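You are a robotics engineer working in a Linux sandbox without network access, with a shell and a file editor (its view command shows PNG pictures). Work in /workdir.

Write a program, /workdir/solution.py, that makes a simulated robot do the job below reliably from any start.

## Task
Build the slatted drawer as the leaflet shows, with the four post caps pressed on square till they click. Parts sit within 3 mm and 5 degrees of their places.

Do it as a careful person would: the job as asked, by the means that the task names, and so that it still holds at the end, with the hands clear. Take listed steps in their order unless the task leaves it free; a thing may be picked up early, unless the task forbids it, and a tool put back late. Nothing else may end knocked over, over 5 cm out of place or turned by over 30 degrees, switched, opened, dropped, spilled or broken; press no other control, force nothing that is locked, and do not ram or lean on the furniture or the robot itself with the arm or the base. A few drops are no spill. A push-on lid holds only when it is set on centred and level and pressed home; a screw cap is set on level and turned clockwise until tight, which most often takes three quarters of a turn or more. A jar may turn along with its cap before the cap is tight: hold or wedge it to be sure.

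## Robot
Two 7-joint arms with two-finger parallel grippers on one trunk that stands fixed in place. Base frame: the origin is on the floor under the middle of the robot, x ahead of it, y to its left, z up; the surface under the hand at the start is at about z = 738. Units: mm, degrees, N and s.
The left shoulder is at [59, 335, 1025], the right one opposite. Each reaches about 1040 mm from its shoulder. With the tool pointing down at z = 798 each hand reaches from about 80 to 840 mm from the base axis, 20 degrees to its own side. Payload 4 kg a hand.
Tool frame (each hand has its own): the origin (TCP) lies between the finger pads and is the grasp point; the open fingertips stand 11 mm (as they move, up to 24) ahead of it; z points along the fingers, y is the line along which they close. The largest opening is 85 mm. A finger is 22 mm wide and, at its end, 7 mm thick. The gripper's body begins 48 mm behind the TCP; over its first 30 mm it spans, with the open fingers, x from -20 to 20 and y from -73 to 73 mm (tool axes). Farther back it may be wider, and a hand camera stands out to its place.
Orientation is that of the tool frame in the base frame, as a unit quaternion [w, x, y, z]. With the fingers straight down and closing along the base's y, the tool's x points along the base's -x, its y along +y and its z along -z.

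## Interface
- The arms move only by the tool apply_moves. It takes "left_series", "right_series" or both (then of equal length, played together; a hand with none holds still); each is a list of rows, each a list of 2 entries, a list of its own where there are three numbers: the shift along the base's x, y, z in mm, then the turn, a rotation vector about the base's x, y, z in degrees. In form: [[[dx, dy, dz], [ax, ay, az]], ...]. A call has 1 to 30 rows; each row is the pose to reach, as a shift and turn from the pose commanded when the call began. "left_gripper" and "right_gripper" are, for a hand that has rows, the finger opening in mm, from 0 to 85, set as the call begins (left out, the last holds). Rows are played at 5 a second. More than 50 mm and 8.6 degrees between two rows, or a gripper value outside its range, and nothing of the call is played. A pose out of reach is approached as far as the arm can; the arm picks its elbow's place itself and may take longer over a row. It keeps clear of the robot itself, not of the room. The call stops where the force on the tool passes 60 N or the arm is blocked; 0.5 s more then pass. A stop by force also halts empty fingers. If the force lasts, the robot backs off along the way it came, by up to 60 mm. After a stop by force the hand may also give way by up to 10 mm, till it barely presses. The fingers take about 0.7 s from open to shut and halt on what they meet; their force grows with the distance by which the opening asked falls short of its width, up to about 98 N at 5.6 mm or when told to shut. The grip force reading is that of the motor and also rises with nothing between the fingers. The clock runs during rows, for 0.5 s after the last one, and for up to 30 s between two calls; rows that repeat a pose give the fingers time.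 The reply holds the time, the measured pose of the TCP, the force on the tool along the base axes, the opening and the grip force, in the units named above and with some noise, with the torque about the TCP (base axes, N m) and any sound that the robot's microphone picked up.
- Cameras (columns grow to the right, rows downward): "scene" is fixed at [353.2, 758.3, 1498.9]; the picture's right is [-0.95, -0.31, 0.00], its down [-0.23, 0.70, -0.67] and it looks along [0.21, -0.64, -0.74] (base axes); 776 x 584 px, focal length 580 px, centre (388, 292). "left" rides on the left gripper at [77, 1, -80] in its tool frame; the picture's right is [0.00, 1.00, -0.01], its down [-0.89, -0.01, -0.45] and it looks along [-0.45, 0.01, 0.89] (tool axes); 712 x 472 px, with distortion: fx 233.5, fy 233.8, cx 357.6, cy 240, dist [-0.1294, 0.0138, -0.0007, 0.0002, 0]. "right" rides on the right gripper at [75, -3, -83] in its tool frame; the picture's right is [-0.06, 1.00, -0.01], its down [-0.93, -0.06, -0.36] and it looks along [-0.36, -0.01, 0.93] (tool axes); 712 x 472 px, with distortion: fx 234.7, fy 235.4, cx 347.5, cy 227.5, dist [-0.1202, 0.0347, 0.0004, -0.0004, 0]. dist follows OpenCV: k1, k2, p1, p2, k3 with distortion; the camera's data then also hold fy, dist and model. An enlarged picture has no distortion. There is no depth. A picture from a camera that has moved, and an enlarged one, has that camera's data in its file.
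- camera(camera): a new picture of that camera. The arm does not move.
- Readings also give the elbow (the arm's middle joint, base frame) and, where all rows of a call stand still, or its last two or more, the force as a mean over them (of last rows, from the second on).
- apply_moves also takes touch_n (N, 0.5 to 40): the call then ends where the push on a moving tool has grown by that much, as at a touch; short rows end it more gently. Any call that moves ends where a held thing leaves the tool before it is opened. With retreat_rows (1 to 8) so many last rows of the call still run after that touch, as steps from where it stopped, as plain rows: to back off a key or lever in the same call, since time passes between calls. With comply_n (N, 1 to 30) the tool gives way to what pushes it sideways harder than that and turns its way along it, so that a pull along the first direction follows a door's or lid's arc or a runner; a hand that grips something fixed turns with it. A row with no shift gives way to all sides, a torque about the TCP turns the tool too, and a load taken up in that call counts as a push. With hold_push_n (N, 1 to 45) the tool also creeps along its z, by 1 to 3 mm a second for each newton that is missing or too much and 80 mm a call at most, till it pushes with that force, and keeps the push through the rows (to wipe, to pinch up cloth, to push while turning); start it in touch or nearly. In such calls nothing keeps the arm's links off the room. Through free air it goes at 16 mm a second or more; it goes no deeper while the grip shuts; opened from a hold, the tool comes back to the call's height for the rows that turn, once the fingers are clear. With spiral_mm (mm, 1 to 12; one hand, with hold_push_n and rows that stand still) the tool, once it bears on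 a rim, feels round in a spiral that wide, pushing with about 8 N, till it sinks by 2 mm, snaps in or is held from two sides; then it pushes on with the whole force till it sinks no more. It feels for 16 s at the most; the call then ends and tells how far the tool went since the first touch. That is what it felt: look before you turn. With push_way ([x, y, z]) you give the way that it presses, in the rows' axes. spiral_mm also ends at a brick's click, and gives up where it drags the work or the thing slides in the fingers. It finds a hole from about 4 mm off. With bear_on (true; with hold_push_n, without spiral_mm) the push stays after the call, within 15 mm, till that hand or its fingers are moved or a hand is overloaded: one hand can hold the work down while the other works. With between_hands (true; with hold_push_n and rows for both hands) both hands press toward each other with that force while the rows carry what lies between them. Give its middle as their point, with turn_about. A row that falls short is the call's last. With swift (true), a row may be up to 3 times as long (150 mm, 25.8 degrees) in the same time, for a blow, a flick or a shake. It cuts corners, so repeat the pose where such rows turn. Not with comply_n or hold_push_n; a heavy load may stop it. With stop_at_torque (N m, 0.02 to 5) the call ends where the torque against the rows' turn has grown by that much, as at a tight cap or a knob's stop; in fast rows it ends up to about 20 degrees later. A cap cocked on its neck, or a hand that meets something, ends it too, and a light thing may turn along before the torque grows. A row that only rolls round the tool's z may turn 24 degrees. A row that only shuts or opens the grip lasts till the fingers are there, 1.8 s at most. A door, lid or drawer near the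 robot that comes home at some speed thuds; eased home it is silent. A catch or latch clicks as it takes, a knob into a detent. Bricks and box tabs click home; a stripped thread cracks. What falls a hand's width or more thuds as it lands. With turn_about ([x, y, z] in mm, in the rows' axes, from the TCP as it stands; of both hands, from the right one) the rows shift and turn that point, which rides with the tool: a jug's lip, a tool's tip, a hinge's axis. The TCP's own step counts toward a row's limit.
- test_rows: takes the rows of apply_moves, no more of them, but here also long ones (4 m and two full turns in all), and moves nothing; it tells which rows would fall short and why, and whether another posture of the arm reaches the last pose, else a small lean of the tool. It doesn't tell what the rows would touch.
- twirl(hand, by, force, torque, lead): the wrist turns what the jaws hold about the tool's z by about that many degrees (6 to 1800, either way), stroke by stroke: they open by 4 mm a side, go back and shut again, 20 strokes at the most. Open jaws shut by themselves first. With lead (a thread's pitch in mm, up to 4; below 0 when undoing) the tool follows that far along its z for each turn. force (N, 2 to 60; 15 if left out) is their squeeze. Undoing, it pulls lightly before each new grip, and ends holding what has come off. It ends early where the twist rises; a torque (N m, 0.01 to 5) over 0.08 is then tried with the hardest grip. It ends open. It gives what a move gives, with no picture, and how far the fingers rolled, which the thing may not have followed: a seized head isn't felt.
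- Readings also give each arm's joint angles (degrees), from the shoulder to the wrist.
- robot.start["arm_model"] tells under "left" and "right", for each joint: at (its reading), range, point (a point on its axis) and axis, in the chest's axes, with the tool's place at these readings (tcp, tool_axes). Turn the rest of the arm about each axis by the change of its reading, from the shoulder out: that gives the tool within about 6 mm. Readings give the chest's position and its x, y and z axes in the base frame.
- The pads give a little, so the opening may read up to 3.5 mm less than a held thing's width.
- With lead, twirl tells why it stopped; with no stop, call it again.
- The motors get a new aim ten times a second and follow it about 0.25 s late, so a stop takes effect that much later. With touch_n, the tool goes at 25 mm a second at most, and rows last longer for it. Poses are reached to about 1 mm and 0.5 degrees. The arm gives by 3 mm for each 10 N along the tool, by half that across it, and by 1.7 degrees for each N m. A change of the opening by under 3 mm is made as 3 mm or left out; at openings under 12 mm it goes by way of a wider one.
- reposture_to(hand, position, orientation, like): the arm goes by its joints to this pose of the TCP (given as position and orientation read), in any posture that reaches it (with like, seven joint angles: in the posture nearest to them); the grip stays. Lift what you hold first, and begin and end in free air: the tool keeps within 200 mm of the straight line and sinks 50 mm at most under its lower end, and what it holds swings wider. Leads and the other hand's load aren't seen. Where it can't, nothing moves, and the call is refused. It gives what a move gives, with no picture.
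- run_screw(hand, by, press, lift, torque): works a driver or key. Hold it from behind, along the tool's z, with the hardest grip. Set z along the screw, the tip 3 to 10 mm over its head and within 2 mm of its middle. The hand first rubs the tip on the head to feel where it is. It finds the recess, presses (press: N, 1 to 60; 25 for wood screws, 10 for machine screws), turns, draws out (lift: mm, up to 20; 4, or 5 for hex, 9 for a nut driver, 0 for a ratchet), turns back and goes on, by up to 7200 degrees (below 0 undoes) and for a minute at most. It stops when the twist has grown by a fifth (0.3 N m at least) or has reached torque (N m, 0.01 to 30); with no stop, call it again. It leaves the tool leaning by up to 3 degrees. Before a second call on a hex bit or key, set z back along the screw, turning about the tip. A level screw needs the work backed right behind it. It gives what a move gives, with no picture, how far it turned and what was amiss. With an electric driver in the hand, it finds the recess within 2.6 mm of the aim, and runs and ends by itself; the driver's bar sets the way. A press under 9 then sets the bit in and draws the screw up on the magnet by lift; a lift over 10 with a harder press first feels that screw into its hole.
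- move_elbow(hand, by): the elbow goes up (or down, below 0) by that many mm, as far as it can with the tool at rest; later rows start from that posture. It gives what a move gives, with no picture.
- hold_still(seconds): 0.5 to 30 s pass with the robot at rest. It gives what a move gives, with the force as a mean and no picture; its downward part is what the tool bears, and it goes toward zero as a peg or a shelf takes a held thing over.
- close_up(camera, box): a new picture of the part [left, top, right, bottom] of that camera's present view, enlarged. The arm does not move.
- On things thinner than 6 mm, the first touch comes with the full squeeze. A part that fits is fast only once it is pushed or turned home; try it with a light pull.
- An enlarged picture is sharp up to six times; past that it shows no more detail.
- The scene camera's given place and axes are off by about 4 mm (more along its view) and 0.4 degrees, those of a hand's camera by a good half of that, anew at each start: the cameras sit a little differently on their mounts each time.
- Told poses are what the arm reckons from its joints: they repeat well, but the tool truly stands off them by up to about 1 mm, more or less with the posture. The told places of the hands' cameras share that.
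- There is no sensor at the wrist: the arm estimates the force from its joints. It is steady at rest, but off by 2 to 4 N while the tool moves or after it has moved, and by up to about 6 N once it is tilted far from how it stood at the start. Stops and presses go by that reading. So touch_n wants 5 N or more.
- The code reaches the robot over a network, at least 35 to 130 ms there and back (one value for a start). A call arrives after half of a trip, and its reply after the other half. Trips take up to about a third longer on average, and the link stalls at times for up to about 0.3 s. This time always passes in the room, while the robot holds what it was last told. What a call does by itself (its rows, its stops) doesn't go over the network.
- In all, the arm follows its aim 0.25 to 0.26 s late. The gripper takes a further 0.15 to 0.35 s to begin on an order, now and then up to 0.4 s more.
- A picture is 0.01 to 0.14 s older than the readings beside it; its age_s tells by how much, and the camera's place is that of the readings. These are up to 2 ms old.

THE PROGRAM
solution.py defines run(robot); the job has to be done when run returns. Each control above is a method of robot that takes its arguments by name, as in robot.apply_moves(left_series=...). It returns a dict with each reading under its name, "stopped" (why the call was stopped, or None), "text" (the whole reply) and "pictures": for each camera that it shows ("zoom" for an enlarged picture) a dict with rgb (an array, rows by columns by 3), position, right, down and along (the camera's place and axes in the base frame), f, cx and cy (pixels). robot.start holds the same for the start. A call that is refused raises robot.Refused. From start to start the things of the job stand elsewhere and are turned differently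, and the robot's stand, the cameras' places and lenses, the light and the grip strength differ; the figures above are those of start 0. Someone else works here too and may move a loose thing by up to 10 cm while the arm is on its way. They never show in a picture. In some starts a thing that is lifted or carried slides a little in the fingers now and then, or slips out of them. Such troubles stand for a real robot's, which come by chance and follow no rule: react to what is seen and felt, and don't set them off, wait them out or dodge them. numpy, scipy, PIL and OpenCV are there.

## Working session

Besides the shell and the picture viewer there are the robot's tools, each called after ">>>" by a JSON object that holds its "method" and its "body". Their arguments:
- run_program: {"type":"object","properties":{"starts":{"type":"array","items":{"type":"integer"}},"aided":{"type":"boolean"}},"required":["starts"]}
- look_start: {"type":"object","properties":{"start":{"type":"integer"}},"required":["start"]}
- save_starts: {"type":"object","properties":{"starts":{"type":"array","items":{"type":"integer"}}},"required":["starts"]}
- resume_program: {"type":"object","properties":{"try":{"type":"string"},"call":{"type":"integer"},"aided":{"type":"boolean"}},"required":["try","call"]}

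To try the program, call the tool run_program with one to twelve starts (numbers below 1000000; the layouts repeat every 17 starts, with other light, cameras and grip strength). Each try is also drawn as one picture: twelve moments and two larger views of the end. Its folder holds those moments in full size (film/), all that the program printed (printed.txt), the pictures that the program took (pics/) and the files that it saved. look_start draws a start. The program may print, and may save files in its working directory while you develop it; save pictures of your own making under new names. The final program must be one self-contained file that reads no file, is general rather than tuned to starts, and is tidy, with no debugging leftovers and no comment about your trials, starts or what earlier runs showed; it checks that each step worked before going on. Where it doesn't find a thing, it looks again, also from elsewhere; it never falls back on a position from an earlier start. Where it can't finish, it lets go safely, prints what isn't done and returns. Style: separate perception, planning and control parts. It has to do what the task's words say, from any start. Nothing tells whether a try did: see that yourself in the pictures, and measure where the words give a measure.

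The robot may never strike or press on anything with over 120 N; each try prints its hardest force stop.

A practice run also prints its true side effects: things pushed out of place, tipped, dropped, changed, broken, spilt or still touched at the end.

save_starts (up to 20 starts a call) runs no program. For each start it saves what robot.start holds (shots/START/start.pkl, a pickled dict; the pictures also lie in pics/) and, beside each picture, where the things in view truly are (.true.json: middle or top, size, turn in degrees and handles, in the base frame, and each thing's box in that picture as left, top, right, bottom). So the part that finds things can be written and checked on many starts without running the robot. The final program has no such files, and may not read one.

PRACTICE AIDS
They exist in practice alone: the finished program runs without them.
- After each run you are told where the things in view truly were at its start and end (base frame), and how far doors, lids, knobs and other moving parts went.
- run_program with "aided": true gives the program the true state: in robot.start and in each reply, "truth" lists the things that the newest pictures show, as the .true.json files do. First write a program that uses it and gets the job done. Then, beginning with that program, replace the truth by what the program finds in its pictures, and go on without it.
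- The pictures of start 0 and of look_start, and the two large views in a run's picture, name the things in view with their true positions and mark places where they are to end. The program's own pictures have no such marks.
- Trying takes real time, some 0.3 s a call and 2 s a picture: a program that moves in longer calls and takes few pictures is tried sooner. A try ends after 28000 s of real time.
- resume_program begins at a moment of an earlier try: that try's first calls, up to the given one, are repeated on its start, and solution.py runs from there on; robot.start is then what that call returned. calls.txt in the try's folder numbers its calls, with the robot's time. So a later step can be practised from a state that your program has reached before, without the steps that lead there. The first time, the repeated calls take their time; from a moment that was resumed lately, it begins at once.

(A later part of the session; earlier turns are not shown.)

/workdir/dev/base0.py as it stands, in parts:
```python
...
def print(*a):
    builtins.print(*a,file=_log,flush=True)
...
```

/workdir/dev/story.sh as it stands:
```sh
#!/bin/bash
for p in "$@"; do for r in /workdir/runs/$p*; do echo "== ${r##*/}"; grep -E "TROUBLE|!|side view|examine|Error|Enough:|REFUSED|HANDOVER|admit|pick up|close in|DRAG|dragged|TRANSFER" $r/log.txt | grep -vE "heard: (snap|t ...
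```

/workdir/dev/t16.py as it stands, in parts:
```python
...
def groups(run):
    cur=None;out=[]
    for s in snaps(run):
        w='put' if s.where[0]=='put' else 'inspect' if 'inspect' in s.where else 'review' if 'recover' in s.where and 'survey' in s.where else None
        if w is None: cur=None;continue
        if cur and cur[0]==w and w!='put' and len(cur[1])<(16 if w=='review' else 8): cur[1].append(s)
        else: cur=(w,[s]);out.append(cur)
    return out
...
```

```bash
cd /workdir && grep -E '^ *[0-9]+ ' runs/030_start281/log.txt | awk '$1>=533' | cut -c1-190 | grep -v "pinpoint\|gripped\|track post" | head -90; tail -22 runs/030_start281/log.txt | cut -c1-200; ls runs/030_start281
```

```text
533 1105.0   load post cap 0.97 [-0.1 0.1 -0.4 | -0.0 -0.0 0.0] [0.2 0.4 0.2]  err(-0.6 -0.9 0.1, 0.4 tilt 1)
533 1105.0   hole [0.021 0.085]
533 1105.0   track drawer bottom 0.88 0.86 [0.2 0.4 -0.7 | -0.2 0.0 -0.1] [0.1 0.1 0.2] 
535 1108.7   sunk post cap (0, 0) [1.5, 2.3, 3.2] to 1.9 [ 0.5 -0.1] [0.1, -0.3, 1.2]
536 1110.5    ! apply_moves heard: snap
536 1110.5   pressed 12 True [ 1.1  0.2 -1.2] [1.1, -0.2, -0.6] True
540 1114.2   track drawer bottom 0.9 0.87 [-0.1 0.5 -0.3 | -0.2 0.1 0.1] [0.1 0.1 0.2] 
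540 1114.2   confirm post cap 0.97 0.93 0.3 0.1 err(-0.9 0.6 -0.4, 0.5 tilt 0) 
540 1114.2 TRANSFER post cap left tilt 0 cost 4.3 seat [116.  71.  91.]
549 1132.7   load post cap 0.96 [-0.0 0.1 0.1 | -0.0 0.0 0.0] [0.2 0.4 0.2]  at(518 203 876, -6)
549 1132.7   hole [0.031 0.085]
549 1132.7   track drawer bottom 0.93 0.92 [0.5 -0.4 -1.0 | 0.0 0.3 -0.2] [0.1 0.1 0.2] 
551 1136.5   sunk post cap (0, 0) [1.5, 2.3, 3.2] to 2.0 [ 0.4 -0.5] [1.0, 2.9, 2.2]
552 1138.3    ! apply_moves heard: snap
552 1138.3   pressed 12 True [ 0.7 -0.6 -0.5] [0.5, 2.2, 0.3] True
556 1142.0   track drawer bottom 0.87 0.84 [-0.1 -0.3 -0.5 | 0.1 0.2 0.2] [0.1 0.1 0.3] 
556 1142.0   confirm post cap 0.97 0.94 0.3 0.1 at(519 202 849, -6) 
556 1142.0 TRANSFER post cap left tilt 0 cost 4.3 seat [116. -71.  91.]
564 1157.0   load post cap 0.97 [0.0 0.1 0.2 | 0.0 -0.0 -0.0] [0.2 0.4 0.2]  err(-0.7 0.4 -0.1, -0.4 tilt 0)
564 1157.0   hole [0.033 0.085]
564 1157.0   track drawer bottom 0.85 0.81 [-1.0 -0.2 -1.7 | -0.1 -0.2 -0.0] [0.1 0.1 0.2] 
566 1161.0   sunk post cap (0, 0) [1.5, 2.3, 3.2] to 2.7 [ 0.6 -0.8] [1.3, 0.9, 2.7]
567 1162.9    ! apply_moves heard: snap
567 1162.9   pressed 12 True [ 0.3 -0.6 -1.3] [1.9, 2.0, 0.7] True
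571 1166.6   track drawer bottom 0.87 0.84 [0.2 -0.0 -1.6 | 0.0 -0.1 -0.1] [0.1 0.1 0.2] 
571 1166.6   confirm post cap 1.0 1.0 0.7 0.1 err(-0.1 1.7 -1.6, -0.7 tilt 0) 
571 1166.6 TRANSFER post cap right tilt 0 cost 4.3 seat [-116.  -71.   91.]
580 1183.3   load post cap 0.94 [0.1 -0.1 1.0 | 0.0 -0.0 -0.0] [0.2 0.4 0.2]  at(633 -35 876, 84)
580 1183.3   hole [0.025 0.085]
580 1183.3   track drawer bottom 0.86 0.83 [0.0 0.5 -1.5 | 0.1 -0.3 0.3] [0.1 0.1 0.2] 
582 1187.3   sunk post cap (0, 0) [1.5, 2.3, 3.2] to -0.2 [ 0.5 -0.1] [-0.9, 0.2, 1.1]
583 1189.4    ! apply_moves heard: snap
583 1189.4   pressed 12 True [ 0.2 -0.3 -0.9] [-1.1, 0.4, -1.3] True
587 1193.0   track drawer bottom 0.87 0.84 [0.4 0.3 -1.6 | 0.1 -0.2 0.3] [0.1 0.1 0.2] 
587 1193.0   confirm post cap 0.93 0.86 0.6 0.1 at(633 -34 850, 85) 
605 1233.0   track drawer bottom 0.79 0.74 [0.2 -0.1 -1.9 | 0.2 0.8 -0.4] [0.1 0.1 0.1] 
605 1233.0   confirm corner post 0.85 0.83 1.5 0.2 err(0.5 1.9 -1.1, 0.5 tilt 0) 
605 1233.0   confirm corner post 0.82 0.75 0.7 0.1 err(-1.6 1.1 -0.5, 0.5 tilt 0) 
605 1233.0   confirm corner post 0.82 0.77 0.8 0.2 err(-0.3 1.2 -0.8, 0.5 tilt 0) 
605 1233.0   confirm corner post 0.88 0.87 1.2 0.3 err(0.8 0.9 -1.3, 0.5 tilt 0) 
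605 1233.0   confirm long slat 0.87 0.59 0.2 0.7 err(-0.5 1.2 -0.9, 0.5 tilt 0) 
605 1233.0   confirm long slat 0.91 0.81 0.8 0.8 err(0.6 0.9 -1.4, 0.5 tilt 0) 
605 1233.0   confirm short slat 0.89 0.71 1.1 0.5 err(-1.1 1.5 -1.0, 0.5 tilt 0) 
605 1233.0   confirm short slat 0.83 0.69 0.7 0.3 err(0.2 0.6 -1.3, 0.5 tilt 0) 
605 1233.0   confirm long slat 0.88 0.88 0.9 0.3 err(-0.3 0.1 -1.2, 0.5 tilt 180) 
605 1233.0   confirm long slat 0.53 0.3 5.7 0.5 at(645 77 819, 84) 
605 1233.0   confirm short slat 0.97 0.88 1.3 0.2 err(-0.9 1.5 -1.4, 0.5 tilt 0) 
605 1233.0   confirm short slat 0.95 0.94 1.3 0.3 err(0.4 0.5 -1.6, -0.5 tilt 0) 
605 1233.0   confirm divider 0.93 0.78 0.9 0.2 err(0.1 1.5 -1.4, 0.5 tilt 0) 
605 1233.0   confirm post cap 0.87 0.86 1.0 0.3 err(-0.0 1.1 -1.1, 0.5 tilt 0) 
605 1233.0   confirm post cap 0.9 0.85 0.7 0.3 at(519 202 849, -6) 
605 1233.0   confirm post cap 0.93 0.91 1.2 0.5 err(0.7 1.8 -1.4, -0.5 tilt 0) 
605 1233.0   confirm post cap 0.92 0.89 0.9 0.3 at(634 -35 848, 84) 
605 1233.0 TROUBLE a long slat does not stand right
639 1275.7   track drawer bottom 0.84 0.8 [0.0 -0.4 -1.1 | -0.1 -0.0 0.0] [0.1 0.1 0.1] 
639 1275.7   track long rack 0.94 0.94 [-1.7 -0.2 -0.5 | -0.0 0.0 0.3] [0.2 0.2 0.4] 
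639 1275.7   track short rack 0.94 0.93 [-0.8 -0.1 0.2 | 0.0 0.0 -0.0] [0.2 0.2 0.3] 
639 1275.7   confirm corner post 0.88 0.88 1.2 0.4 err(0.5 1.5 -0.9, 0.5 tilt 0) 
639 1275.7   confirm corner post 0.84 0.81 0.8 0.2 err(-1.6 0.8 -0.4, 0.5 tilt 0) 
639 1275.7   confirm corner post 0.83 0.82 0.3 0.3 err(-0.3 0.8 -0.4, 0.5 tilt 0) 
639 1275.7   confirm corner post 0.87 0.84 1.0 0.2 err(0.8 0.6 -0.8, 0.5 tilt 0) 
639 1275.7   confirm long slat 0.92 0.55 0.4 0.7 err(-0.5 0.8 -0.7, 0.5 tilt 0) 
639 1275.7   confirm long slat 0.94 0.84 1.5 0.5 err(0.6 0.5 -1.1, 0.5 tilt 0) 
639 1275.7   confirm short slat 0.86 0.78 0.8 0.7 err(-1.1 1.2 -0.9, 0.5 tilt 0) 
639 1275.7   confirm short slat 0.85 0.45 0.8 0.2 err(0.2 0.2 -0.9, 0.5 tilt 0) 
639 1275.7   confirm long slat 0.96 0.58 1.0 0.5 err(-0.3 -0.2 -1.0, 0.5 tilt 180) 
639 1275.7   confirm long slat 0.7 0.35 5.0 1.8 at(645 77 820, 84) 
639 1275.7   confirm short slat 0.94 0.93 0.8 0.3 err(-1.0 1.1 -1.3, 0.5 tilt 0) 
639 1275.7   confirm short slat 0.88 0.75 0.7 0.5 err(0.3 0.2 -1.2, -0.5 tilt 0) 
639 1275.7   confirm divider 0.9 0.74 0.5 0.3 err(0.1 1.2 -1.2, 0.5 tilt 0) 
639 1275.7   confirm post cap 0.92 0.92 0.5 0.1 err(-0.1 0.8 -0.7, 0.5 tilt 0) 
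639 1275.7   confirm post cap 0.92 0.91 0.7 0.3 at(519 202 849, -6) 
639 1275.7   confirm post cap 0.94 0.93 1.5 0.3 err(0.7 1.5 -1.2, -0.5 tilt 0) 
639 1275.7   confirm post cap 0.92 0.91 1.3 0.2 at(634 -35 849, 84) 
639 1275.7 stock 
657 1316.1   track drawer bottom 0.79 0.74 [0.0 0.4 -1.2 | 0.1 0.1 0.0] [0.1 0.1 0.1] 
657 1316.1   confirm corner post 0.84 0.82 1.3 0.3 err(0.6 1.8 -1.1, 0.5 tilt 0) 
657 1316.1   confirm corner post 0.81 0.77 0.9 0.1 err(-1.5 1.1 -0.4, 0.5 tilt 0) 
657 1316.1   confirm corner post 0.82 0.76 0.7 0.2 err(-0.2 1.2 -0.7, 0.5 tilt 0) 
657 1316.1   confirm corner post 0.87 0.87 1.1 0.3 err(0.9 0.9 -1.4, 0.5 tilt 0) 
657 1316.1   confirm long slat 0.85 0.65 0.3 0.7 err(-0.4 1.2 -0.8, 0.5 tilt 0) 
657 1316.1   confirm long slat 0.91 0.82 0.9 0.9 err(0.6 0.9 -1.5, 0.5 tilt 0) 
657 1316.1   confirm short slat 0.86 0.86 0.9 0.4 err(-1.0 1.5 -1.0, 0.5 tilt 0) 
657 1316.1   confirm short slat 0.83 0.5 0.4 0.4 err(0.3 0.6 -1.3, 0.5 tilt 0) 
657 1316.1   confirm long slat 0.88 0.88 0.7 0.3 err(-0.2 0.1 -1.2, 0.5 tilt 180) 
657 1316.1   confirm long slat 0.57 0.41 6.2 1.1 at(645 77 819, 84) 
657 1316.1   confirm short slat 0.97 0.84 1.1 0.2 err(-0.8 1.4 -1.4, 0.5 tilt 0) 
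657 1316.1   confirm short slat 0.94 0.93 1.1 0.3 err(0.5 0.5 -1.6, -0.5 tilt 0) 
657 1316.1   confirm divider 0.92 0.76 0.7 0.3 err(0.2 1.5 -1.4, 0.5 tilt 0) 
657 1316.1   confirm post cap 0.88 0.87 0.8 0.3 err(0.1 1.1 -1.0, 0.5 tilt 0) 
   post cap at(519 202 849, -6) 
   post cap err(0.6 1.5 -1.3, -0.5 tilt 0) 
   post cap at(634 -35 849, 84)
813 1563.4   track drawer bottom 0.79 0.73 [0.1 0.4 -1.2 | 0.0 0.1 0.0] [0.1 0.1 0.1] 
813 1563.4   confirm corner post 0.82 0.82 1.2 0.2 err(0.5 1.9 -1.1, 0.5 tilt 0) 
813 1563.4   confirm corner post 0.82 0.72 0.6 0.1 err(-1.5 1.1 -0.4, 0.5 tilt 0) 
813 1563.4   confirm corner post 0.81 0.77 0.5 0.1 err(-0.2 1.2 -0.6, 0.5 tilt 0) 
813 1563.4   confirm corner post 0.88 0.88 1.0 0.2 err(0.9 0.9 -1.3, 0.5 tilt 0) 
813 1563.4   confirm long slat 0.86 0.69 0.6 0.7 err(-0.5 1.2 -0.8, 0.5 tilt 0) 
813 1563.4   confirm long slat 0.93 0.69 0.6 0.8 err(0.6 0.9 -1.5, 0.5 tilt 0) 
813 1563.4   confirm short slat 0.87 0.74 0.9 0.3 err(-1.1 1.5 -1.0, 0.5 tilt 0) 
813 1563.4   confirm short slat 0.84 0.66 0.5 0.3 err(0.2 0.6 -1.2, 0.5 tilt 0) 
813 1563.4   confirm long slat 0.88 0.88 0.5 0.3 err(-0.2 0.1 -1.1, 0.5 tilt 180) 
813 1563.4   confirm long slat 0.54 0.35 5.3 0.3 at(645 77 819, 84) 
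813 1563.4   confirm short slat 0.97 0.88 1.1 0.2 err(-0.9 1.5 -1.4, 0.5 tilt 0) 
813 1563.4   confirm short slat 0.94 0.93 1.1 0.3 err(0.4 0.5 -1.6, -0.5 tilt 0) 
813 1563.4   confirm divider 0.94 0.82 0.6 0.3 err(0.1 1.5 -1.4, 0.5 tilt 0) 
813 1563.4   confirm post cap 0.86 0.86 0.7 0.3 err(0.1 1.1 -0.9, 0.5 tilt 0) 
813 1563.4   confirm post cap 0.9 0.85 0.5 0.2 at(519 202 849, -6) 
813 1563.4   confirm post cap 0.94 0.92 1.0 0.4 err(0.8 1.8 -1.5, -0.5 tilt 0) 
813 1563.4   confirm post cap 0.91 0.88 0.8 0.3 at(634 -35 848, 84) 
814 1571.2 END cpu 178 n=15 worst shift 65.9 long slat yaw 10 long slat tilt 180 long slat
calls.txt
film
film.png
log.txt
pics
printed.txt
solution.py
tape.pkl
```

```bash
cd /workdir && cat src/b_models.py; sed -n 500,522p runs/030_start281/calls.txt | cut -c1-200
```

```text
# ======================================================================================
# Models: the kit at its nominal size (a start scales all of it by one factor), the gripper
# ======================================================================================

BOTTOM, POST, LONG, SHORT, DIVIDER, CAP = (
    "drawer bottom", "corner post", "long slat", "short slat", "divider", "post cap")
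LEAFLET, HOLDER, LONG_RACK, SHORT_RACK = "leaflet", "post holder", "long rack", "short rack"
POST_FOOT = "post's tenon"
KIT = {POST: 4, DIVIDER: 1, LONG: 4, SHORT: 4, CAP: 4}
BOARDS = (LONG, SHORT, DIVIDER)
FIXTURE_FOR = {POST: HOLDER, LONG: LONG_RACK, SHORT: SHORT_RACK, DIVIDER: SHORT_RACK}

PLATE = 18.0                # thickness of the bottom and of the post holder
SOCKET = (116.0, 71.0)      # a socket's middle, from the bottom's middle
POST_HEIGHT, TENON, STUD = 90.7, 14.0, 8.0
SLAT_HEIGHT, EAR = 45.0, 4.0
DIVIDER_HEIGHT, TAB = 75.0, 12.0
CAP_HEIGHT = 14.0
RACK_FLOOR, RACK_HEIGHT, RACK_PITCH = 16.0, 28.0, 34.0
HOLDER_FLOOR, HOLDER_PITCH = 6.0, 58.0
LEAFLET_SLOPE = 60.0
REST_HEIGHT = {POST: HOLDER_FLOOR + TENON, DIVIDER: RACK_FLOOR + TAB, LONG: RACK_FLOOR - EAR,
               SHORT: RACK_FLOOR - EAR, CAP: 0.0}      # of a part's origin, as the kit is laid out


@dataclass
class Edge:
    """A convex edge between two faces, rounded with `radius`."""
    start: np.ndarray
    end: np.ndarray
    normals: tuple
    radius: float


@dataclass
class Shape:
    material: str
    boxes: list
    edges: list = field(default_factory=list)
    symmetry: float = 180.0     # the smallest turn about z that leaves the shape as it is


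def rectangle(half_x, half_y, x=0.0, y=0.0):
    return [(x + i * half_x, y + j * half_y) for i, j in ((1, -1), (1, 1), (-1, 1), (-1, -1))]


def rim_edges(outline, level, facing, radius, axes=np.eye(3)):
    """The edges round a flat face, given by its anticlockwise outline (clockwise for a hole)."""
    corners = [np.array([*corner, level]) @ axes for corner in outline]
    return [Edge(a, b, (facing * axes[2], unit(np.cross(b - a, axes[2]))), radius)
            for a, b in zip(corners, corners[1:] + corners[:1])]


def prism_edges(outline, low, high, radius, axes=np.eye(3)):
    under = rim_edges(outline, low, -1, radius, axes)
    over = rim_edges(outline, high, 1, radius, axes)
    sides = [(under[i - 1].normals[1], under[i].normals[1]) for i in range(len(outline))]
    return under + over + [Edge(a.start, b.start, normals, radius)
                           for a, b, normals in zip(under, over, sides)
                           if np.cross(*normals) @ axes[2] > 0]


def block_shape(material, half_x, half_y, low, high, radius=1.0, symmetry=180.0):
    return Shape(material, [Box.spanning((-half_x, half_x), (-half_y, half_y), (low, high))],
                 prism_edges(rectangle(half_x, half_y), low, high, radius), symmetry)


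def board_shape(material, right_half, blocks):
    """An 8 mm board in the x-z plane, from the right half of its outline, bottom to top."""
    outline = right_half + [(-x, z) for x, z in reversed(right_half)]
    return Shape(material, [Box.spanning(xs, (-4, 4), zs) for xs, zs in blocks],
                 prism_edges(outline, -4, 4, 1.0, np.array([X, Z, -Y])))


def slat_shape(length):
    end, neck, top = length / 2, length / 2 - 14, SLAT_HEIGHT
    return board_shape(
        "wood", [(neck, EAR), (neck, 0), (end, 0), (end, top), (neck, top), (neck, top - EAR)],
        [((-end, end), (EAR, top - EAR)), ((neck, end), (0, top)), ((-end, -neck), (0, top))])


def post_shape():
    """Stands on its shoulder at z = 0, with grooves toward +x and +y."""
    side, floor, lip, tall = 13, 6, 4.4, (0, POST_HEIGHT)
    outline = [(side, -side), (side, -lip), (floor, -lip), (floor, lip), (side, lip), (side, side),
               (lip, side), (lip, floor), (-lip, floor), (-lip, side), (-side, side), (-side, -side)]
    blocks = [((-side, floor), (-side, floor), tall), ((-side, side), (-side, -lip), tall),
              ((-side, -lip), (-side, side), tall), ((lip, side), (lip, side), tall),
              ((-4, 4), (-4, 4), (0, POST_HEIGHT + STUD)), ((-7, 7), (-7, 7), (-TENON, 0))]
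    return Shape("red", [Box.spanning(*block) for block in blocks],
                 prism_edges(outline, *tall, 0.9), 360.0)


def bottom_shape():
    """Its top face is at z = 0; the holes show at the foot of their 1 mm chamfers."""
    holes = [rectangle(7.25, 7.25, x, y) for x, y in rectangle(*SOCKET)] + [rectangle(4.3, 40.3)]
    edges = prism_edges(rectangle(130, 85), -PLATE, 0, 1.0)
    for hole in holes:
        edges += rim_edges(hole[::-1], -1, 1, 0.0)
    return Shape("wood", [Box.spanning((-130, 130), (-85, 85), (-PLATE, -1))], edges)


SHAPES = {
    BOTTOM: bottom_shape(),
    POST: post_shape(),
    POST_FOOT: block_shape("pale", 7, 7, -TENON, 2),
    LONG: slat_shape(216.6),
    SHORT: slat_shape(126.6),
    DIVIDER: board_shape("green", [(40, -TAB), (40, 0), (64.6, 0), (64.6, DIVIDER_HEIGHT)],
                         [((-64.6, 64.6), (0, DIVIDER_HEIGHT)), ((-40, 40), (-TAB, 10))]),
    CAP: block_shape("black", 15, 15, 0, CAP_HEIGHT, 2.0, 90.0),
    HOLDER: block_shape("wood", 115, 35, 0, PLATE),
    LONG_RACK: block_shape("brown", 37, 2 * RACK_PITCH, 0, RACK_HEIGHT),
    SHORT_RACK: block_shape("brown", 37, 2.5 * RACK_PITCH, 0, RACK_HEIGHT),
    LEAFLET: Shape("white", [Box.spanning((0, 305), (-205, 205), (-120, 0))],
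                   rim_edges(rectangle(150, 205, 150), 0, 1, 0.0), 360.0),
}


@dataclass(eq=False)
class Body:
    """A thing at a pose; `spot` is the place in another body where it stands, if any."""
    kind: str
    pose: np.ndarray
    scale: float
    spot: object = None

    @property
    def base(self):
        return self.spot.base if self.spot else None

    @property
    def shape(self):
        return SHAPES[self.kind]

    def at(self, pose):
        return Body(self.kind, pose, self.scale)

    def boxes(self):
        return [box.placed(self.pose, self.scale) for box in self.shape.boxes]

    def bounds(self):
        low = np.min([box.pose[:3, 3] - box.half for box in self.shape.boxes], axis=0)
        high = np.max([box.pose[:3, 3] + box.half for box in self.shape.boxes], axis=0)
        return Box.spanning(*zip(low, high)).placed(self.pose, self.scale)

    def core(self):
        """The box that is left without tenon, stud, tab and ears."""
        box = Box.spanning((-13, 13), (-13, 13), (0, POST_HEIGHT)) if self.kind == POST else self.shape.boxes[0]
        return box.placed(self.pose, self.scale)

    def turned(self, vector):
        """The same thing, turned about the middle of its core."""
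        core = self.core().pose
        return self.at(core @ frame(rotation=turn(vector)) @ inverse(core) @ self.pose)

    def uppermost(self):
        """The normal of the face that lies uppermost."""
        return max([*self.pose[:3, :3].T, *-self.pose[:3, :3].T], key=Z.dot)

    def levelled(self):
        up = self.uppermost()
        return self.turned(self.pose[:3, :3].T @ unit(np.cross(up, Z)) * angle_between(up, Z))

    def ways_up(self):
        """A slat is the same with either edge up."""
        return [self, self.turned(180 * X)] if self.kind in (LONG, SHORT) else [self]

    def coincides(self, other):
        """Whether two sightings are of one and the same thing."""
        return self.kind == other.kind and self.core().distance(other.middle()) < 3.5

    def tilt(self):
        return angle_between(self.pose[:3, 2], Z)

    def middle(self):
        return self.bounds().pose[:3, 3]

    def foot(self):
        return self.bounds().corners()[:, 2].min()

    def top(self):
        return self.bounds().corners()[:, 2].max()


@dataclass(eq=False)
class Spot:
    """A place for a part, in the frame of `base`; the last `depth` mm of the way are a fit."""
    kind: str
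    base: Body
    local: np.ndarray
    depth: float

    @property
    def pose(self):
        if self.base is None:
            return self.local
        return self.base.pose @ frame(self.local[:3, 3] * self.base.scale, self.local[:3, :3])

    def turns(self, step):
        return [Spot(self.kind, self.base, self.local @ upright(0, 0, 0, yaw), self.depth)
                for yaw in np.arange(0, 360, step)]


def building_steps(bottom):
    """The leaflet's steps, each a list of the seats that it fills."""
    x, y = SOCKET
    corners = [(-x, -y, 0), (x, -y, 90), (x, y, 180), (-x, y, 270)]
    sides = [(LONG, 0, -y, 0), (LONG, 0, y, 0), (SHORT, -x, 0, 90), (SHORT, x, 0, 90)]
    return [[Spot(POST, bottom, upright(x, y, 0, yaw), TENON) for x, y, yaw in corners],
            *([Spot(kind, bottom, upright(x, y, z, yaw), POST_HEIGHT - z) for kind, x, y, yaw in sides]
              for z in (0, SLAT_HEIGHT)),
            [Spot(DIVIDER, bottom, upright(0, 0, 0, 90), 2 * SLAT_HEIGHT + TAB)],
            [Spot(CAP, bottom, upright(x, y, POST_HEIGHT), STUD) for x, y, _ in corners]]


def slots_of(fixture, kind):
    """The places in the holder or in a rack where a part can stand."""
    if fixture.kind == HOLDER:
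        places = [(HOLDER_PITCH * (i - 1.5), 0) for i in range(4)]
    else:
        count = 4 if fixture.kind == LONG_RACK else 5
        places = [(0, RACK_PITCH * (i - (count - 1) / 2)) for i in range(count)]
    return [Spot(kind, fixture, upright(x, y, REST_HEIGHT[kind]), TENON) for x, y in places]


def fingertip(gap):
    """How far the fingertips stand ahead of the TCP at an opening."""
    return 24 - 13 * (np.clip(gap, 0, 85) / 85) ** 2.7


def finger_boxes(gap):
    """Pads, fingers, links and palm in the tool frame."""
    tip, inner = fingertip(gap), gap / 2
    one_side = [(11, (inner, inner + 5), (tip - 38, tip)),
                (8, (inner, inner + 11.5), (tip - 38, tip - 5)),
                (19, (inner, inner + 32), (tip - 58, tip - 37)),
                (20, (min(inner, 7), max(inner + 31, 55)), (-55, tip - 55))]
    return [Box.spanning((-x, x), side * np.array(ys), zs)
            for x, ys, zs in one_side for side in (1, -1)]


HOUSING_BOXES = [Box.spanning((-20, 20), (-40, 40), (-60, -48)),        # palm
                 Box.spanning((-20, 20), (-72, 72), (-100, -56)),       # knuckles
                 Box.spanning((-38, 38), (-42, 42), (-170, -100)),      # motor
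                 Box.spanning((-56, -30), (-17, 17), (-120, -78)),      # connector
                 Box.spanning((62, 106), (-18, 18), (-120, -76)),       # camera
                 Box.spanning((30, 80), (-47, 47), (-162, -138)),       # wrist module
                 Box.spanning((-55, 55), (-55, 55), (-360, -170))]      # wrist
500 1031.6 s apply_moves
501 1036.0 s apply_moves
502 1036.0 s close_up
503 1037.1 s apply_moves
504 1042.1 s apply_moves
505 1044.2 s apply_moves
506 1045.7 s apply_moves
507 1047.9 s apply_moves
508 1049.2 s apply_moves
509 1053.1 s apply_moves
510 1054.3 s apply_moves
511 1059.2 s apply_moves
512 1061.8 s apply_moves
513 1062.8 s apply_moves
514 1066.6 s apply_moves
515 1066.6 s close_up
516 1070.7 s apply_moves
517 1073.3 s apply_moves
518 1073.4 s close_up
519 1074.4 s apply_moves
520 1079.4 s apply_moves
521 1083.9 s apply_moves
522 1085.3 s apply_moves
```

```bash
cd /workdir && cat > /tmp/conf.py <<'E'
import re,glob,collections
import numpy as np
rows=collections.defaultdict(list)
for f in sorted(glob.glob('runs/02[4-9]_*/log.txt')+glob.glob('runs/03*_*/log.txt')):
    for l in open(f):
        m=re.match(r' *(\d+) +[\d.]+ +confirm ([a-z ]+) ([\d.]+) ([\d.]+) ([\d.]+) ([\d.]+) (.*)',l)
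        if m:
            s,fi,sh,an=map(float,m.groups()[2:6])
            rows[m[2]].append((s,fi,sh,an,m[7].strip(),f.split('/')[1],m[1]))
for k,r in rows.items():
    print(k,len(r))
    for x in r:
        if x[0]<0.68 or x[2]>3 or x[3]>2.5: print('   ',*x)
E
python3 /tmp/conf.py | cut -c1-130 | head -150
```

```text
corner post 900
    0.63 0.61 0.3 0.3 err(-0.4 0.5 -2.3, 0.3 tilt 0) 027_start233 345
short slat 890
    0.84 0.67 3.5 0.3 err(0.3 0.4 -0.5, -0.1 tilt 0) 026_start206 334
    0.94 0.76 3.3 0.4 err(-0.0 0.6 0.2, -0.0 tilt 0) 029_start274 424
    0.55 0.35 1.5 0.6 err(-1.3 0.8 -0.8, -0.3 tilt 0) 029_start285 702
    0.61 0.6 1.3 0.1 err(0.2 1.2 -2.2, 0.5 tilt 0) 030_start281 408
    0.56 0.5 8.8 0.8 err(-0.1 -0.2 -1.0, 0.3 tilt 0) 030_start294 289
long slat 886
    0.91 0.73 1.3 2.6 err(1.9 1.4 -1.5, -0.2 tilt 1) 026_start219 513
    0.97 0.87 0.7 2.7 err(0.2 0.4 -1.2, -0.3 tilt 0) 028_start262 502
    0.69 0.68 2.2 3.1 err(0.6 -0.8 -1.5, 0.5 tilt 0) 030_start116 455
    0.53 0.3 5.7 0.5 at(645 77 819, 84) 030_start281 605
    0.7 0.35 5.0 1.8 at(645 77 820, 84) 030_start281 639
    0.57 0.41 6.2 1.1 at(645 77 819, 84) 030_start281 657
    0.51 0.34 4.9 1.4 at(645 77 819, 84) 030_start281 691
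    0.54 0.36 6.0 0.1 at(645 77 819, 84) 030_start281 709
    0.61 0.44 4.2 1.4 at(645 77 819, 85) 030_start281 743
    0.54 0.35 5.8 0.4 at(645 77 819, 84) 030_start281 761
    0.7 0.31 5.1 1.6 at(645 77 819, 84) 030_start281 795
    0.54 0.35 5.3 0.3 at(645 77 819, 84) 030_start281 813
    0.91 0.71 3.7 0.1 err(-0.5 0.3 -1.0, 0.3 tilt 0) 030_start289 224
    0.73 0.67 4.3 1.0 err(-0.3 0.5 -1.3, 0.4 tilt 0) 030_start289 475
    0.93 0.92 4.9 1.3 err(0.6 -6.0 -0.9, 0.5 tilt 0) 030_start292 142
    0.91 0.9 4.7 0.8 err(0.8 -5.6 -1.0, 0.5 tilt 0) 030_start292 191
    0.91 0.88 5.0 0.8 err(0.7 -5.9 -0.4, 0.4 tilt 0) 030_start292 287
    0.45 0.35 7.1 2.7 err(14.4 5.6 2.6, 7.6 tilt 90) 030_start292 390
divider 259
    0.96 0.84 6.2 0.6 err(1.3 7.3 0.4, 0.4 tilt 0) 026_start219 424
post cap 489
```

```bash
cd /workdir && cat > /tmp/sunk.py <<'E'
import re,glob,collections
n=collections.Counter()
for f in sorted(glob.glob('runs/02[0-9]_*/log.txt')+glob.glob('runs/03*_*/log.txt')):
    seq=[];kind=None
    def flush():
        global seq
        if seq:
            n[kind]+=1
            if len(seq)>1 and kind in('divider','long slat','short slat'): print(f.split('/')[1],c,kind,seq)
        seq=[]
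    for l in open(f):
        m=re.match(r' *(\d+) +[\d.]+ +sunk ([a-z ]+) (\(.*\)) \[.*?\] to ([-\d.]+)',l)
        if m: kind=m[2];c=m[1];seq.append(float(m[4]))
        elif ' load ' in l and seq: seq.append('|')
        elif 'TRANSFER' in l or 'TROUBLE' in l: flush()
    flush()
print(n)
E
python3 /tmp/sunk.py | cut -c1-170; cat src/f_control.py
```

```text
025_start214 244 short slat [5.7, 5.7, 5.7, '|', 1.9]
025_start214 303 divider [10.4, 10.1, 0.4]
025_start216 158 short slat [5.4, 5.3, 5.1, '|', 1.1]
025_start216 266 long slat [6.1, 6.1, 6.2, '|', 1.2]
025_start218 221 long slat [5.5, 5.5, 5.4, '|', -0.1]
025_start219 171 short slat [103.2, 103.6, '|', 99.4, 97.8, '|', 102.7, 101.1, '|', 101.8, 101.4]
025_start219 322 short slat [101.6, 101.5, '|', 103.6, 103.4, '|', 102.4, 102.5, '|', 101.8, 101.8, '|', 101.0, 100.8, '|', 102.2, 102.7, '|', 101.2, 101.0, '|', 101.3, 1
025_start219 370 short slat [104.1, 103.4]
025_start219 420 short slat [4.6, 4.6, 4.4]
025_start219 525 short slat [104.3, 103.6, '|', 103.5, 103.2, '|', 103.2, 102.4, '|', 103.4, 103.4, '|', 102.8, 102.7, '|', 101.1, 99.8, '|', 103.0, 101.1, '|', 101.6, 10
025_start219 584 short slat [103.7, 103.6, '|', 101.8, 101.3]
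025_start219 738 short slat [104.0, 104.0, '|', 104.0, 103.9, '|', 103.6, 103.4, '|', 103.5, 103.6, '|', 103.9, 103.9, '|', 103.0, 103.3, '|', 103.2, 102.9, '|', 104.0, 1
025_start219 848 short slat [15.7, 16.1, '|', 15.8, 15.6, 15.4, '|', 16.5, 16.4, '|', 16.9, 16.5, '|', 15.7, 15.6, 10.4, 9.2, '|', 16.1, 16.1, '|', 16.8, 16.5, '|', 16.1,
025_start220 157 short slat [5.6, 5.6, 5.5, '|', -0.5]
025_start220 185 short slat [6.0, 6.1, 6.2, '|', -0.7]
025_start220 307 divider [11.5, 11.6, 11.6, '|', 0.9]
026_start205 247 divider [10.1, 10.1, 1.1]
026_start206 152 short slat [95.0, 95.2, '|', 2.2]
026_start206 262 divider [5.2, 5.2, 4.4]
026_start207 256 divider [10.2, 9.4, 0.4]
026_start208 264 divider [10.4, 1.0]
026_start211 189 long slat [82.9, 83.3, '|', 1.8]
026_start212 137 long slat [4.6, 4.7, 4.7, '|', 0.3]
026_start212 164 long slat [7.3, 7.3, 7.6, '|', 1.7]
026_start212 206 short slat [5.2, 5.7, 5.5, '|', -0.3]
027_start225 185 long slat [7.2, 7.3, 7.1, '|', 4.1]
027_start225 240 short slat [4.5, 4.5, 4.5, '|', 1.2]
027_start231 247 divider [10.0, 1.4]
027_start234 324 divider [15.7, 7.0, 6.9, 7.0, '|', 6.3, 6.3, 5.9, '|', 10.8, 10.8, 9.7, '|', 81.6, 80.5, '|', 0.7]
027_start236 255 long slat [45.9, 45.7, '|', 0.1]
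027_start238 152 short slat [85.5, 85.7, '|', 85.6, 85.5, '|', -0.3]
027_start253 275 divider [11.2, 10.4, 1.7]
028_start255 210 long slat [20.2, 20.4, '|', 0.9]
028_start258 142 short slat [5.7, 5.6, 4.1]
028_start258 194 long slat [91.4, 90.6, '|', 9.8, 9.7, 9.6, '|', 2.7]
028_start261 234 short slat [43.9, 43.8, '|', -0.3]
028_start263 207 long slat [28.7, 5.3]
028_start271 268 divider [12.0, 11.8, 1.1]
029_start284 286 long slat [11.9, 10.9, -4.0]
029_start284 315 long slat [8.9, 8.9, 8.8, '|', -0.1]
030_start116 198 long slat [70.4, 67.7, 67.9, '|', 1.2]
030_start116 541 divider [10.6, 10.1, 1.3]
030_start281 521 divider [36.7, 31.6, 17.1, 15.3, 15.2, '|', -0.4]
030_start290 541 long slat [82.1, 81.7, '|', 0.2]
030_start292 620 divider [11.4, 0.8]
030_start295 342 long slat [87.0, 87.5, '|', 86.7, 85.9, '|', 85.8, 85.8, '|', 87.0, 86.8, '|', 86.4, 86.4, '|', 85.9, 86.1, '|', 87.2, 87.0, '|', 86.0, 86.0, '|', 87.0, 
030_start295 480 long slat [87.2, 86.7, '|', 86.6, 86.0, '|', 85.3, 86.1, '|', 86.2, 86.4, '|', 85.8, 86.5, '|', 86.9, 86.9, '|', 86.1, 85.8, '|', 87.0, 87.1, '|', 86.4, 
030_start295 540 long slat [11.6, 11.6, 11.4, '|', 0.1]
030_start295 644 long slat [84.7, 84.0, '|', 85.7, 85.0, '|', 86.1, 85.5, '|', 85.9, 85.7, '|', 87.1, 85.8, '|', 85.8, 85.2, '|', 85.4, 84.9, '|', 92.7, 93.0, '|', 86.8, 
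030_start295 782 long slat [87.8, 87.2, '|', 87.8, 87.3, '|', 86.9, 87.1, '|', 86.8, 86.6, '|', 86.8, 86.5, '|', 86.7, 86.7, '|', 86.2, 86.0, '|', 86.8, 86.8, '|', 86.9, 
030_start295 934 long slat [86.2, 86.6, '|', 86.9, 86.2, '|', 86.7, 86.1, '|', 86.7, 86.3, '|', 87.2, 87.2, '|', 86.9, 86.3, '|', 87.4, 87.4, '|', 86.6, 86.4, '|', 87.4, 
030_start295 1072 long slat [87.4, 87.3, '|', 87.0, 86.8, '|', 87.2, 86.2, '|', 86.4, 86.1, '|', 85.7, 85.5, '|', 87.7, 87.8, '|', 86.2, 86.0, '|', 87.5, 87.7, '|', 85.4,
Counter({'short slat': 225, 'corner post': 224, 'long slat': 224, 'post cap': 207, 'divider': 109})


# ======================================================================================
# Control
# ======================================================================================

class Trouble(Exception):
    """Something did not go as planned."""


class Hand:
    """Moves one arm, and remembers the pose that it was last told to take."""

    def __init__(self, robot, side):
        self.robot, self.side, self.reply = robot, side, robot.start
        self.arm, self.mount = Arm(side, robot.start), Mount()
        self.lens = robot.start["pictures"][side]
        self.camera = inverse(self.pose) @ camera_pose(self.lens)
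        self.aim, self.opening = self.pose, 85.0
        self.load = None        # the part that it holds, in the tool frame
        self.grip = None        # how it took that part
        self.setbacks = 0       # how many it has had with that part
        self.clicked = False    # whether a click was heard since this was last reset

    def reading(self, name):
        return self.reply[f"{self.side}_{name}"]

    @property
    def pose(self):
        w, x, y, z = self.reading("orientation")
        return frame(self.reading("position"), Rotation.from_quat([x, y, z, w]).as_matrix())

    @property
    def gap(self):
        return self.reading("finger_gap")

    @property
    def joints(self):
        return np.array(self.reading("joint angles"))

    def held(self):
        """The part that it holds, in the base frame."""
        return self.load.at(self.pose @ self.load.pose)

    def hold(self):
        """Its grip on the part that it holds, as that now lies."""
        return replace(self.grip, pose=inverse(self.load.pose))

    def boxes(self, housing=HOUSING_BOXES):
        return [box.placed(self.pose) for box in (*finger_boxes(self.gap), *housing)]

    def pads(self):
        """A frame between the finger pads, with y along their closing line, square to the held part."""
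        closing, axes = self.pose[:3, 1], self.held().pose[:3, :3].T
        ahead = unit(np.cross(closing, max([*axes, *-axes], key=self.pose[:3, 2].dot)))
        return frame(carry(self.pose, (fingertip(self.gap) - PAD) * Z),
                     np.column_stack([ahead, closing, np.cross(ahead, closing)]))

    def look(self, points=None, blinds=()):
        """An enlarged picture of `points`, or of all that the fingers leave in view."""
        size = np.array(np.shape(self.lens["rgb"])[1::-1])
        low, high = size * (0.085, 0), size * (0.915, 0.83)
        if points is not None:
            local = carry(inverse(self.pose @ self.camera), points)
            rays = np.clip(local[:, :2] / np.maximum(local[:, 2:], 1), -1.3, 1.3)
            square, (k1, k2) = (rays ** 2).sum(1, keepdims=True), self.lens.get("dist", (0, 0))[:2]
            pixels = (self.lens["cx"], self.lens["cy"]) + self.lens["f"] * rays * (1 + k1 * square + k2 * square ** 2)
            low = np.clip(pixels.min(axis=0) - 20, low, high - 120)
            high = np.clip(pixels.max(axis=0) + 20, low + 120, high)
        reply = self.robot.close_up(camera=self.side, box=[int(edge) for edge in (*low, *high)])
        return View(reply["pictures"]["zoom"], self.mount, [*self.boxes(housing=()), *blinds])

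    def play(self, poses, opening=None, **options):
        """Plays poses as rows. Returns whether the arm was stopped on the way."""
        if opening is not None and opening != self.opening:
            options[f"{self.side}_gripper"] = self.opening = float(opening)
        for some in np.array_split(np.array(poses), (len(poses) + 27) // 28):
            rows = [[(pose[:3, 3] - self.aim[:3, 3]).tolist(),
                     turn_vector(pose[:3, :3] @ self.aim[:3, :3].T).tolist()] for pose in some]
            self.reply = self.robot.apply_moves(**{f"{self.side}_series": rows}, **options)
            options.pop(f"{self.side}_gripper", None)
            self.clicked |= bool(re.search("heard.*(click|snap)", self.reply["text"]))
            if self.reply["stopped"]:
                reached = self.pose
                on_path = min(subdivide([self.aim, *some], 0.5, 0.5),
                              key=lambda pose: sum(difference(pose, reached)))
                self.aim = on_path if sum(difference(on_path, reached)) < 4 else reached
                return True
            self.aim = some[-1]
        return False

    def follow(self, poses, opening=None):
        """Goes through free air along poses."""
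        for path in (poses, poses[-1:]):
            stopped = self.play([*pace([self.aim, *path]), path[-1]], opening)
            if stopped:
                self.set_fingers(self.opening)
            self.check_load()
            if stopped:
                break
            arrived = np.all(np.less(difference(self.pose, self.aim), (2.5, 1.5)))
            self.aim = blend(self.aim, self.pose, 0.25 if arrived else 1.0)
            if arrived:
                return
        raise Trouble(f"the {self.side} hand did not get where it was sent")

    def feel(self, goal, force, stride=4.0):
        """Goes straight toward `goal`, and returns whether a touch ended that."""
        touched = self.play([*subdivide([self.aim, goal], stride, 2)[1:], goal], touch_n=force)
        self.check_load()
        return touched

    def wiggle(self, radius):
        """Pushes down lightly and rubs once round a small circle."""
        centre = raised(self.aim, self.pose[2, 3] - self.aim[2, 3] - 3.5)
        circle = [shifted(centre, radius * turn(angle * Z) @ X) for angle in range(0, 400, 30)]
        self.play([blend(self.aim, centre, 0.5), centre, *circle, centre])
        self.check_load()

    def press(self):
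        """Presses down, harder each time, until it clicks; takes the push off after each try."""
        for force in (12, 20, 30, 40):
            if not self.clicked:
                touch = self.aim
                self.feel(raised(touch, -1.1 * force), force, 2)
                DEBUG("  pressed", force, self.clicked, np.round(self.pose[:3, 3] - touch[:3, 3], 1), self.reading("ft_force"), self.reply["stopped"] is not None)
                self.play(subdivide([self.aim, raised(touch, self.pose[2, 3] - touch[2, 3])], 10, 2)[1:])
        return self.clicked

    def set_fingers(self, opening):
        self.play([self.aim] * 3, opening)

    def clasp(self, part, grip):
        """Feels its way in to a part and grips it. Returns the part as it lies in the tool frame."""
        tool = part.pose @ grip.pose
        if self.feel(tool, 7) and self.feel(tool, 9) and carry(inverse(tool), self.pose[:3, 3])[2] < -4:
            raise Trouble(f"the fingers met something over a {part.kind}")
        self.set_fingers(0)
        self.grip, self.setbacks = grip, 0
        DEBUG("  gripped", self.gap, round(grip.width, 1), self.reading("grasp_force"), self.reading("ft_force"))
        if not -4 < self.gap - grip.width < 2:
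            raise Trouble(f"the {self.side} hand's grip failed")
        return part.at(frame(carry(inverse(self.pose), tool[:3, 3]) * (X + Z)) @ inverse(grip.pose))

    def withdraw(self, opening, distance):
        """Opens the fingers and backs off along them."""
        self.load = None
        self.set_fingers(opening)
        self.follow([self.arm.clamp(backed(self.aim, distance))])

    def check_load(self):
        if self.load and self.gap < self.grip.width - 5:
            kind, self.load = self.load.kind, None
            raise Trouble(f"a {kind} slipped out of the {self.side} hand")

    def relax(self):
        """Brings an elbow that has drifted aside back up, in free air."""
        easy = self.arm.posture(self.aim)
        if np.abs(self.joints - easy).max() > 40:
            x, y, z, w = Rotation.from_matrix(self.aim[:3, :3]).as_quat().tolist()
            try:
                self.reply = self.robot.reposture_to(hand=self.side, position=self.aim[:3, 3].tolist(),
                                                     orientation=[w, x, y, z], like=easy.tolist())
            except self.robot.Refused:
                self.reply = self.robot.move_elbow(hand=self.side, by=200)
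            self.aim = self.pose
```

```bash
cd /workdir && N=26 dev/story.sh 030_start295; grep -n "groove" runs/030_start295/log.txt | head -30 | cut -c1-150; grep -n "def groove_turn" -A32 src/c_perception.py
```

```text
== 030_start295
 57   93.2 TRANSFER corner post right tilt 10 cost 2.2 seat [-116.  -71.    0.]
 71  137.2 TRANSFER corner post right tilt 0 cost 1.1 seat [-116.   71.    0.]
 88  170.9 TRANSFER corner post right tilt 0 cost 0.8 seat [116.  71.   0.]
 97  186.1 TROUBLE INDUCED fall of a corner post at 5/10
140  260.6   admit corner post 0.9 90 err(-0.3 0.0 0.3, -179.9 tilt 90)
140  260.6   pick up corner post left 2.6 legs 1 width 25 lean 0 61
145  279.8   close in corner post 0.96 [0.3 0.0 1.3 | 0.1 -1.3 0.1] err(-0.3 -0.2 1.3, -180.0 tilt 90) 
149  287.0 HANDOVER corner post left [603.  12. 991.] 90
155  301.9   close in corner post 0.79 [0.6 2.8 -0.0 | 1.7 -0.9 1.2] err(-0.6 -0.7 0.2, -105.6 tilt 46) 
160  311.4 TRANSFER corner post right tilt 0 cost 0.4 seat [116.  71.   0.]
168  328.0 TRANSFER corner post right tilt 0 cost 0.8 seat [116. -71.   0.]
182  350.8 TRANSFER short slat left tilt 0 cost 14.4 stopover [116.   0.   0.]
197  384.5 TRANSFER short slat left tilt 0 cost 34.0 stopover [ 0. 68. 12.]
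210  407.9 TRANSFER short slat right tilt 30 cost 20.0 seat [-116.    0.    0.]
225  442.8 TRANSFER long slat left tilt 0 cost 2.6 seat [  0. -71.   0.]
240  476.2 TRANSFER long slat right tilt 0 cost 2.5 seat [ 0. 71.  0.]
256  510.9   side view 0.98 [0.5 -0.4 0.3 | 0.8 0.1 2.0]
256  510.9   examine 0.0 [-0.0 0.2 -0.2 | 0.0 0.0 0.0]  err(-0.2 0.1 -0.3, -0.2 tilt 45)
266  530.6   side view 0.98 [0.6 -0.3 0.4 | 0.7 0.0 1.9]
266  530.6   examine 0.0 [-0.0 0.3 -0.3 | 0.0 0.0 0.0]  err(-0.4 -0.4 -0.4, -0.2 tilt 45)
276  550.3   side view 0.98 [0.3 -0.6 -0.8 | 0.8 -0.0 1.8]
276  550.3   examine 0.0 [-0.0 -0.5 0.5 | 0.0 0.0 0.0]  err(0.0 -0.2 0.0, -0.0 tilt 45)
286  569.7   side view 0.97 [0.3 -0.4 0.6 | 0.5 -0.1 2.0]
286  569.7   examine 0.0 [-0.0 0.4 -0.4 | 0.0 0.0 0.0]  err(0.7 -0.0 -0.2, 0.2 tilt 45)
296  589.5   side view 0.97 [0.5 -1.4 -0.9 | 0.7 -0.3 1.8]
296  589.5   examine 0.0 [-0.0 -0.6 0.6 | 0.0 0.0 0.0]  err(0.1 -0.2 -0.6, -0.3 tilt 45)
381:def groove_turn(post, views, others):
382-    """The quarter turn that lays the model's grooves on the notches in the post's top.
383-
384-    Returns that turn and how clearly it beats the next best.
385-    """
386-    patch = np.array([(x, y, 0) for x in (-1.5, 0, 1.5) for y in (-2, 0, 2)])
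387-    quarters = [turn(90 * k * Z) for k in range(4)]
388-    spots = np.array([(patch + (9.5, y, POST_HEIGHT)) @ q.T for y in (0, 9.3) for q in quarters])
389-    spots = carry(post.pose, spots * post.scale)
390-    stud = Box.spanning((-4.7, 4.7), (-4.7, 4.7), (POST_HEIGHT, POST_HEIGHT + STUD))
391-    screens = [stud.placed(post.pose, post.scale)] + [other.bounds() for other in others]
392-    total, weights = np.zeros(4), np.full(4, 1e-6)
393-    for view in views:
394-        seen = view.shows(spots, screens)
395-        if seen[4:].sum() >= len(patch):
396-            log = np.log(view.colours(view.pixels(spots)) + 10)
397-            unlike = np.minimum(norm(log[:4] - np.median(log[4:][seen[4:]], axis=0)), 1.0)
398-            sharp = (view.focal / norm(view.pose[:3, 3] - spots[0, 0])) ** 2
399-            total += sharp * (unlike * seen[:4]).sum(1)
400-            weights += sharp * seen[:4].sum(1)
401-    notch = (total + 0.4e-6) / weights
402-    pairs = notch + np.roll(notch, -1)
403-    return 90 * np.argmax(pairs), np.diff(np.sort(pairs))[-1]
404-
405-
406-# ---- Finding things on the table -----------------------------------------------------
407-
408-def balance_colours(views, height):
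409-    """Takes each camera's colour cast out of its pictures, by the blue-grey of the table."""
410-    x, y = np.mgrid[-200:200:15, -550:550:15]
411-    points = np.dstack([x + WORK_CENTRE[0], y + WORK_CENTRE[1], np.full(x.shape, height)])
412-    for mount in dict.fromkeys(view.mount for view in views):
413-        own = [view for view in views if view.mount is mount]
```

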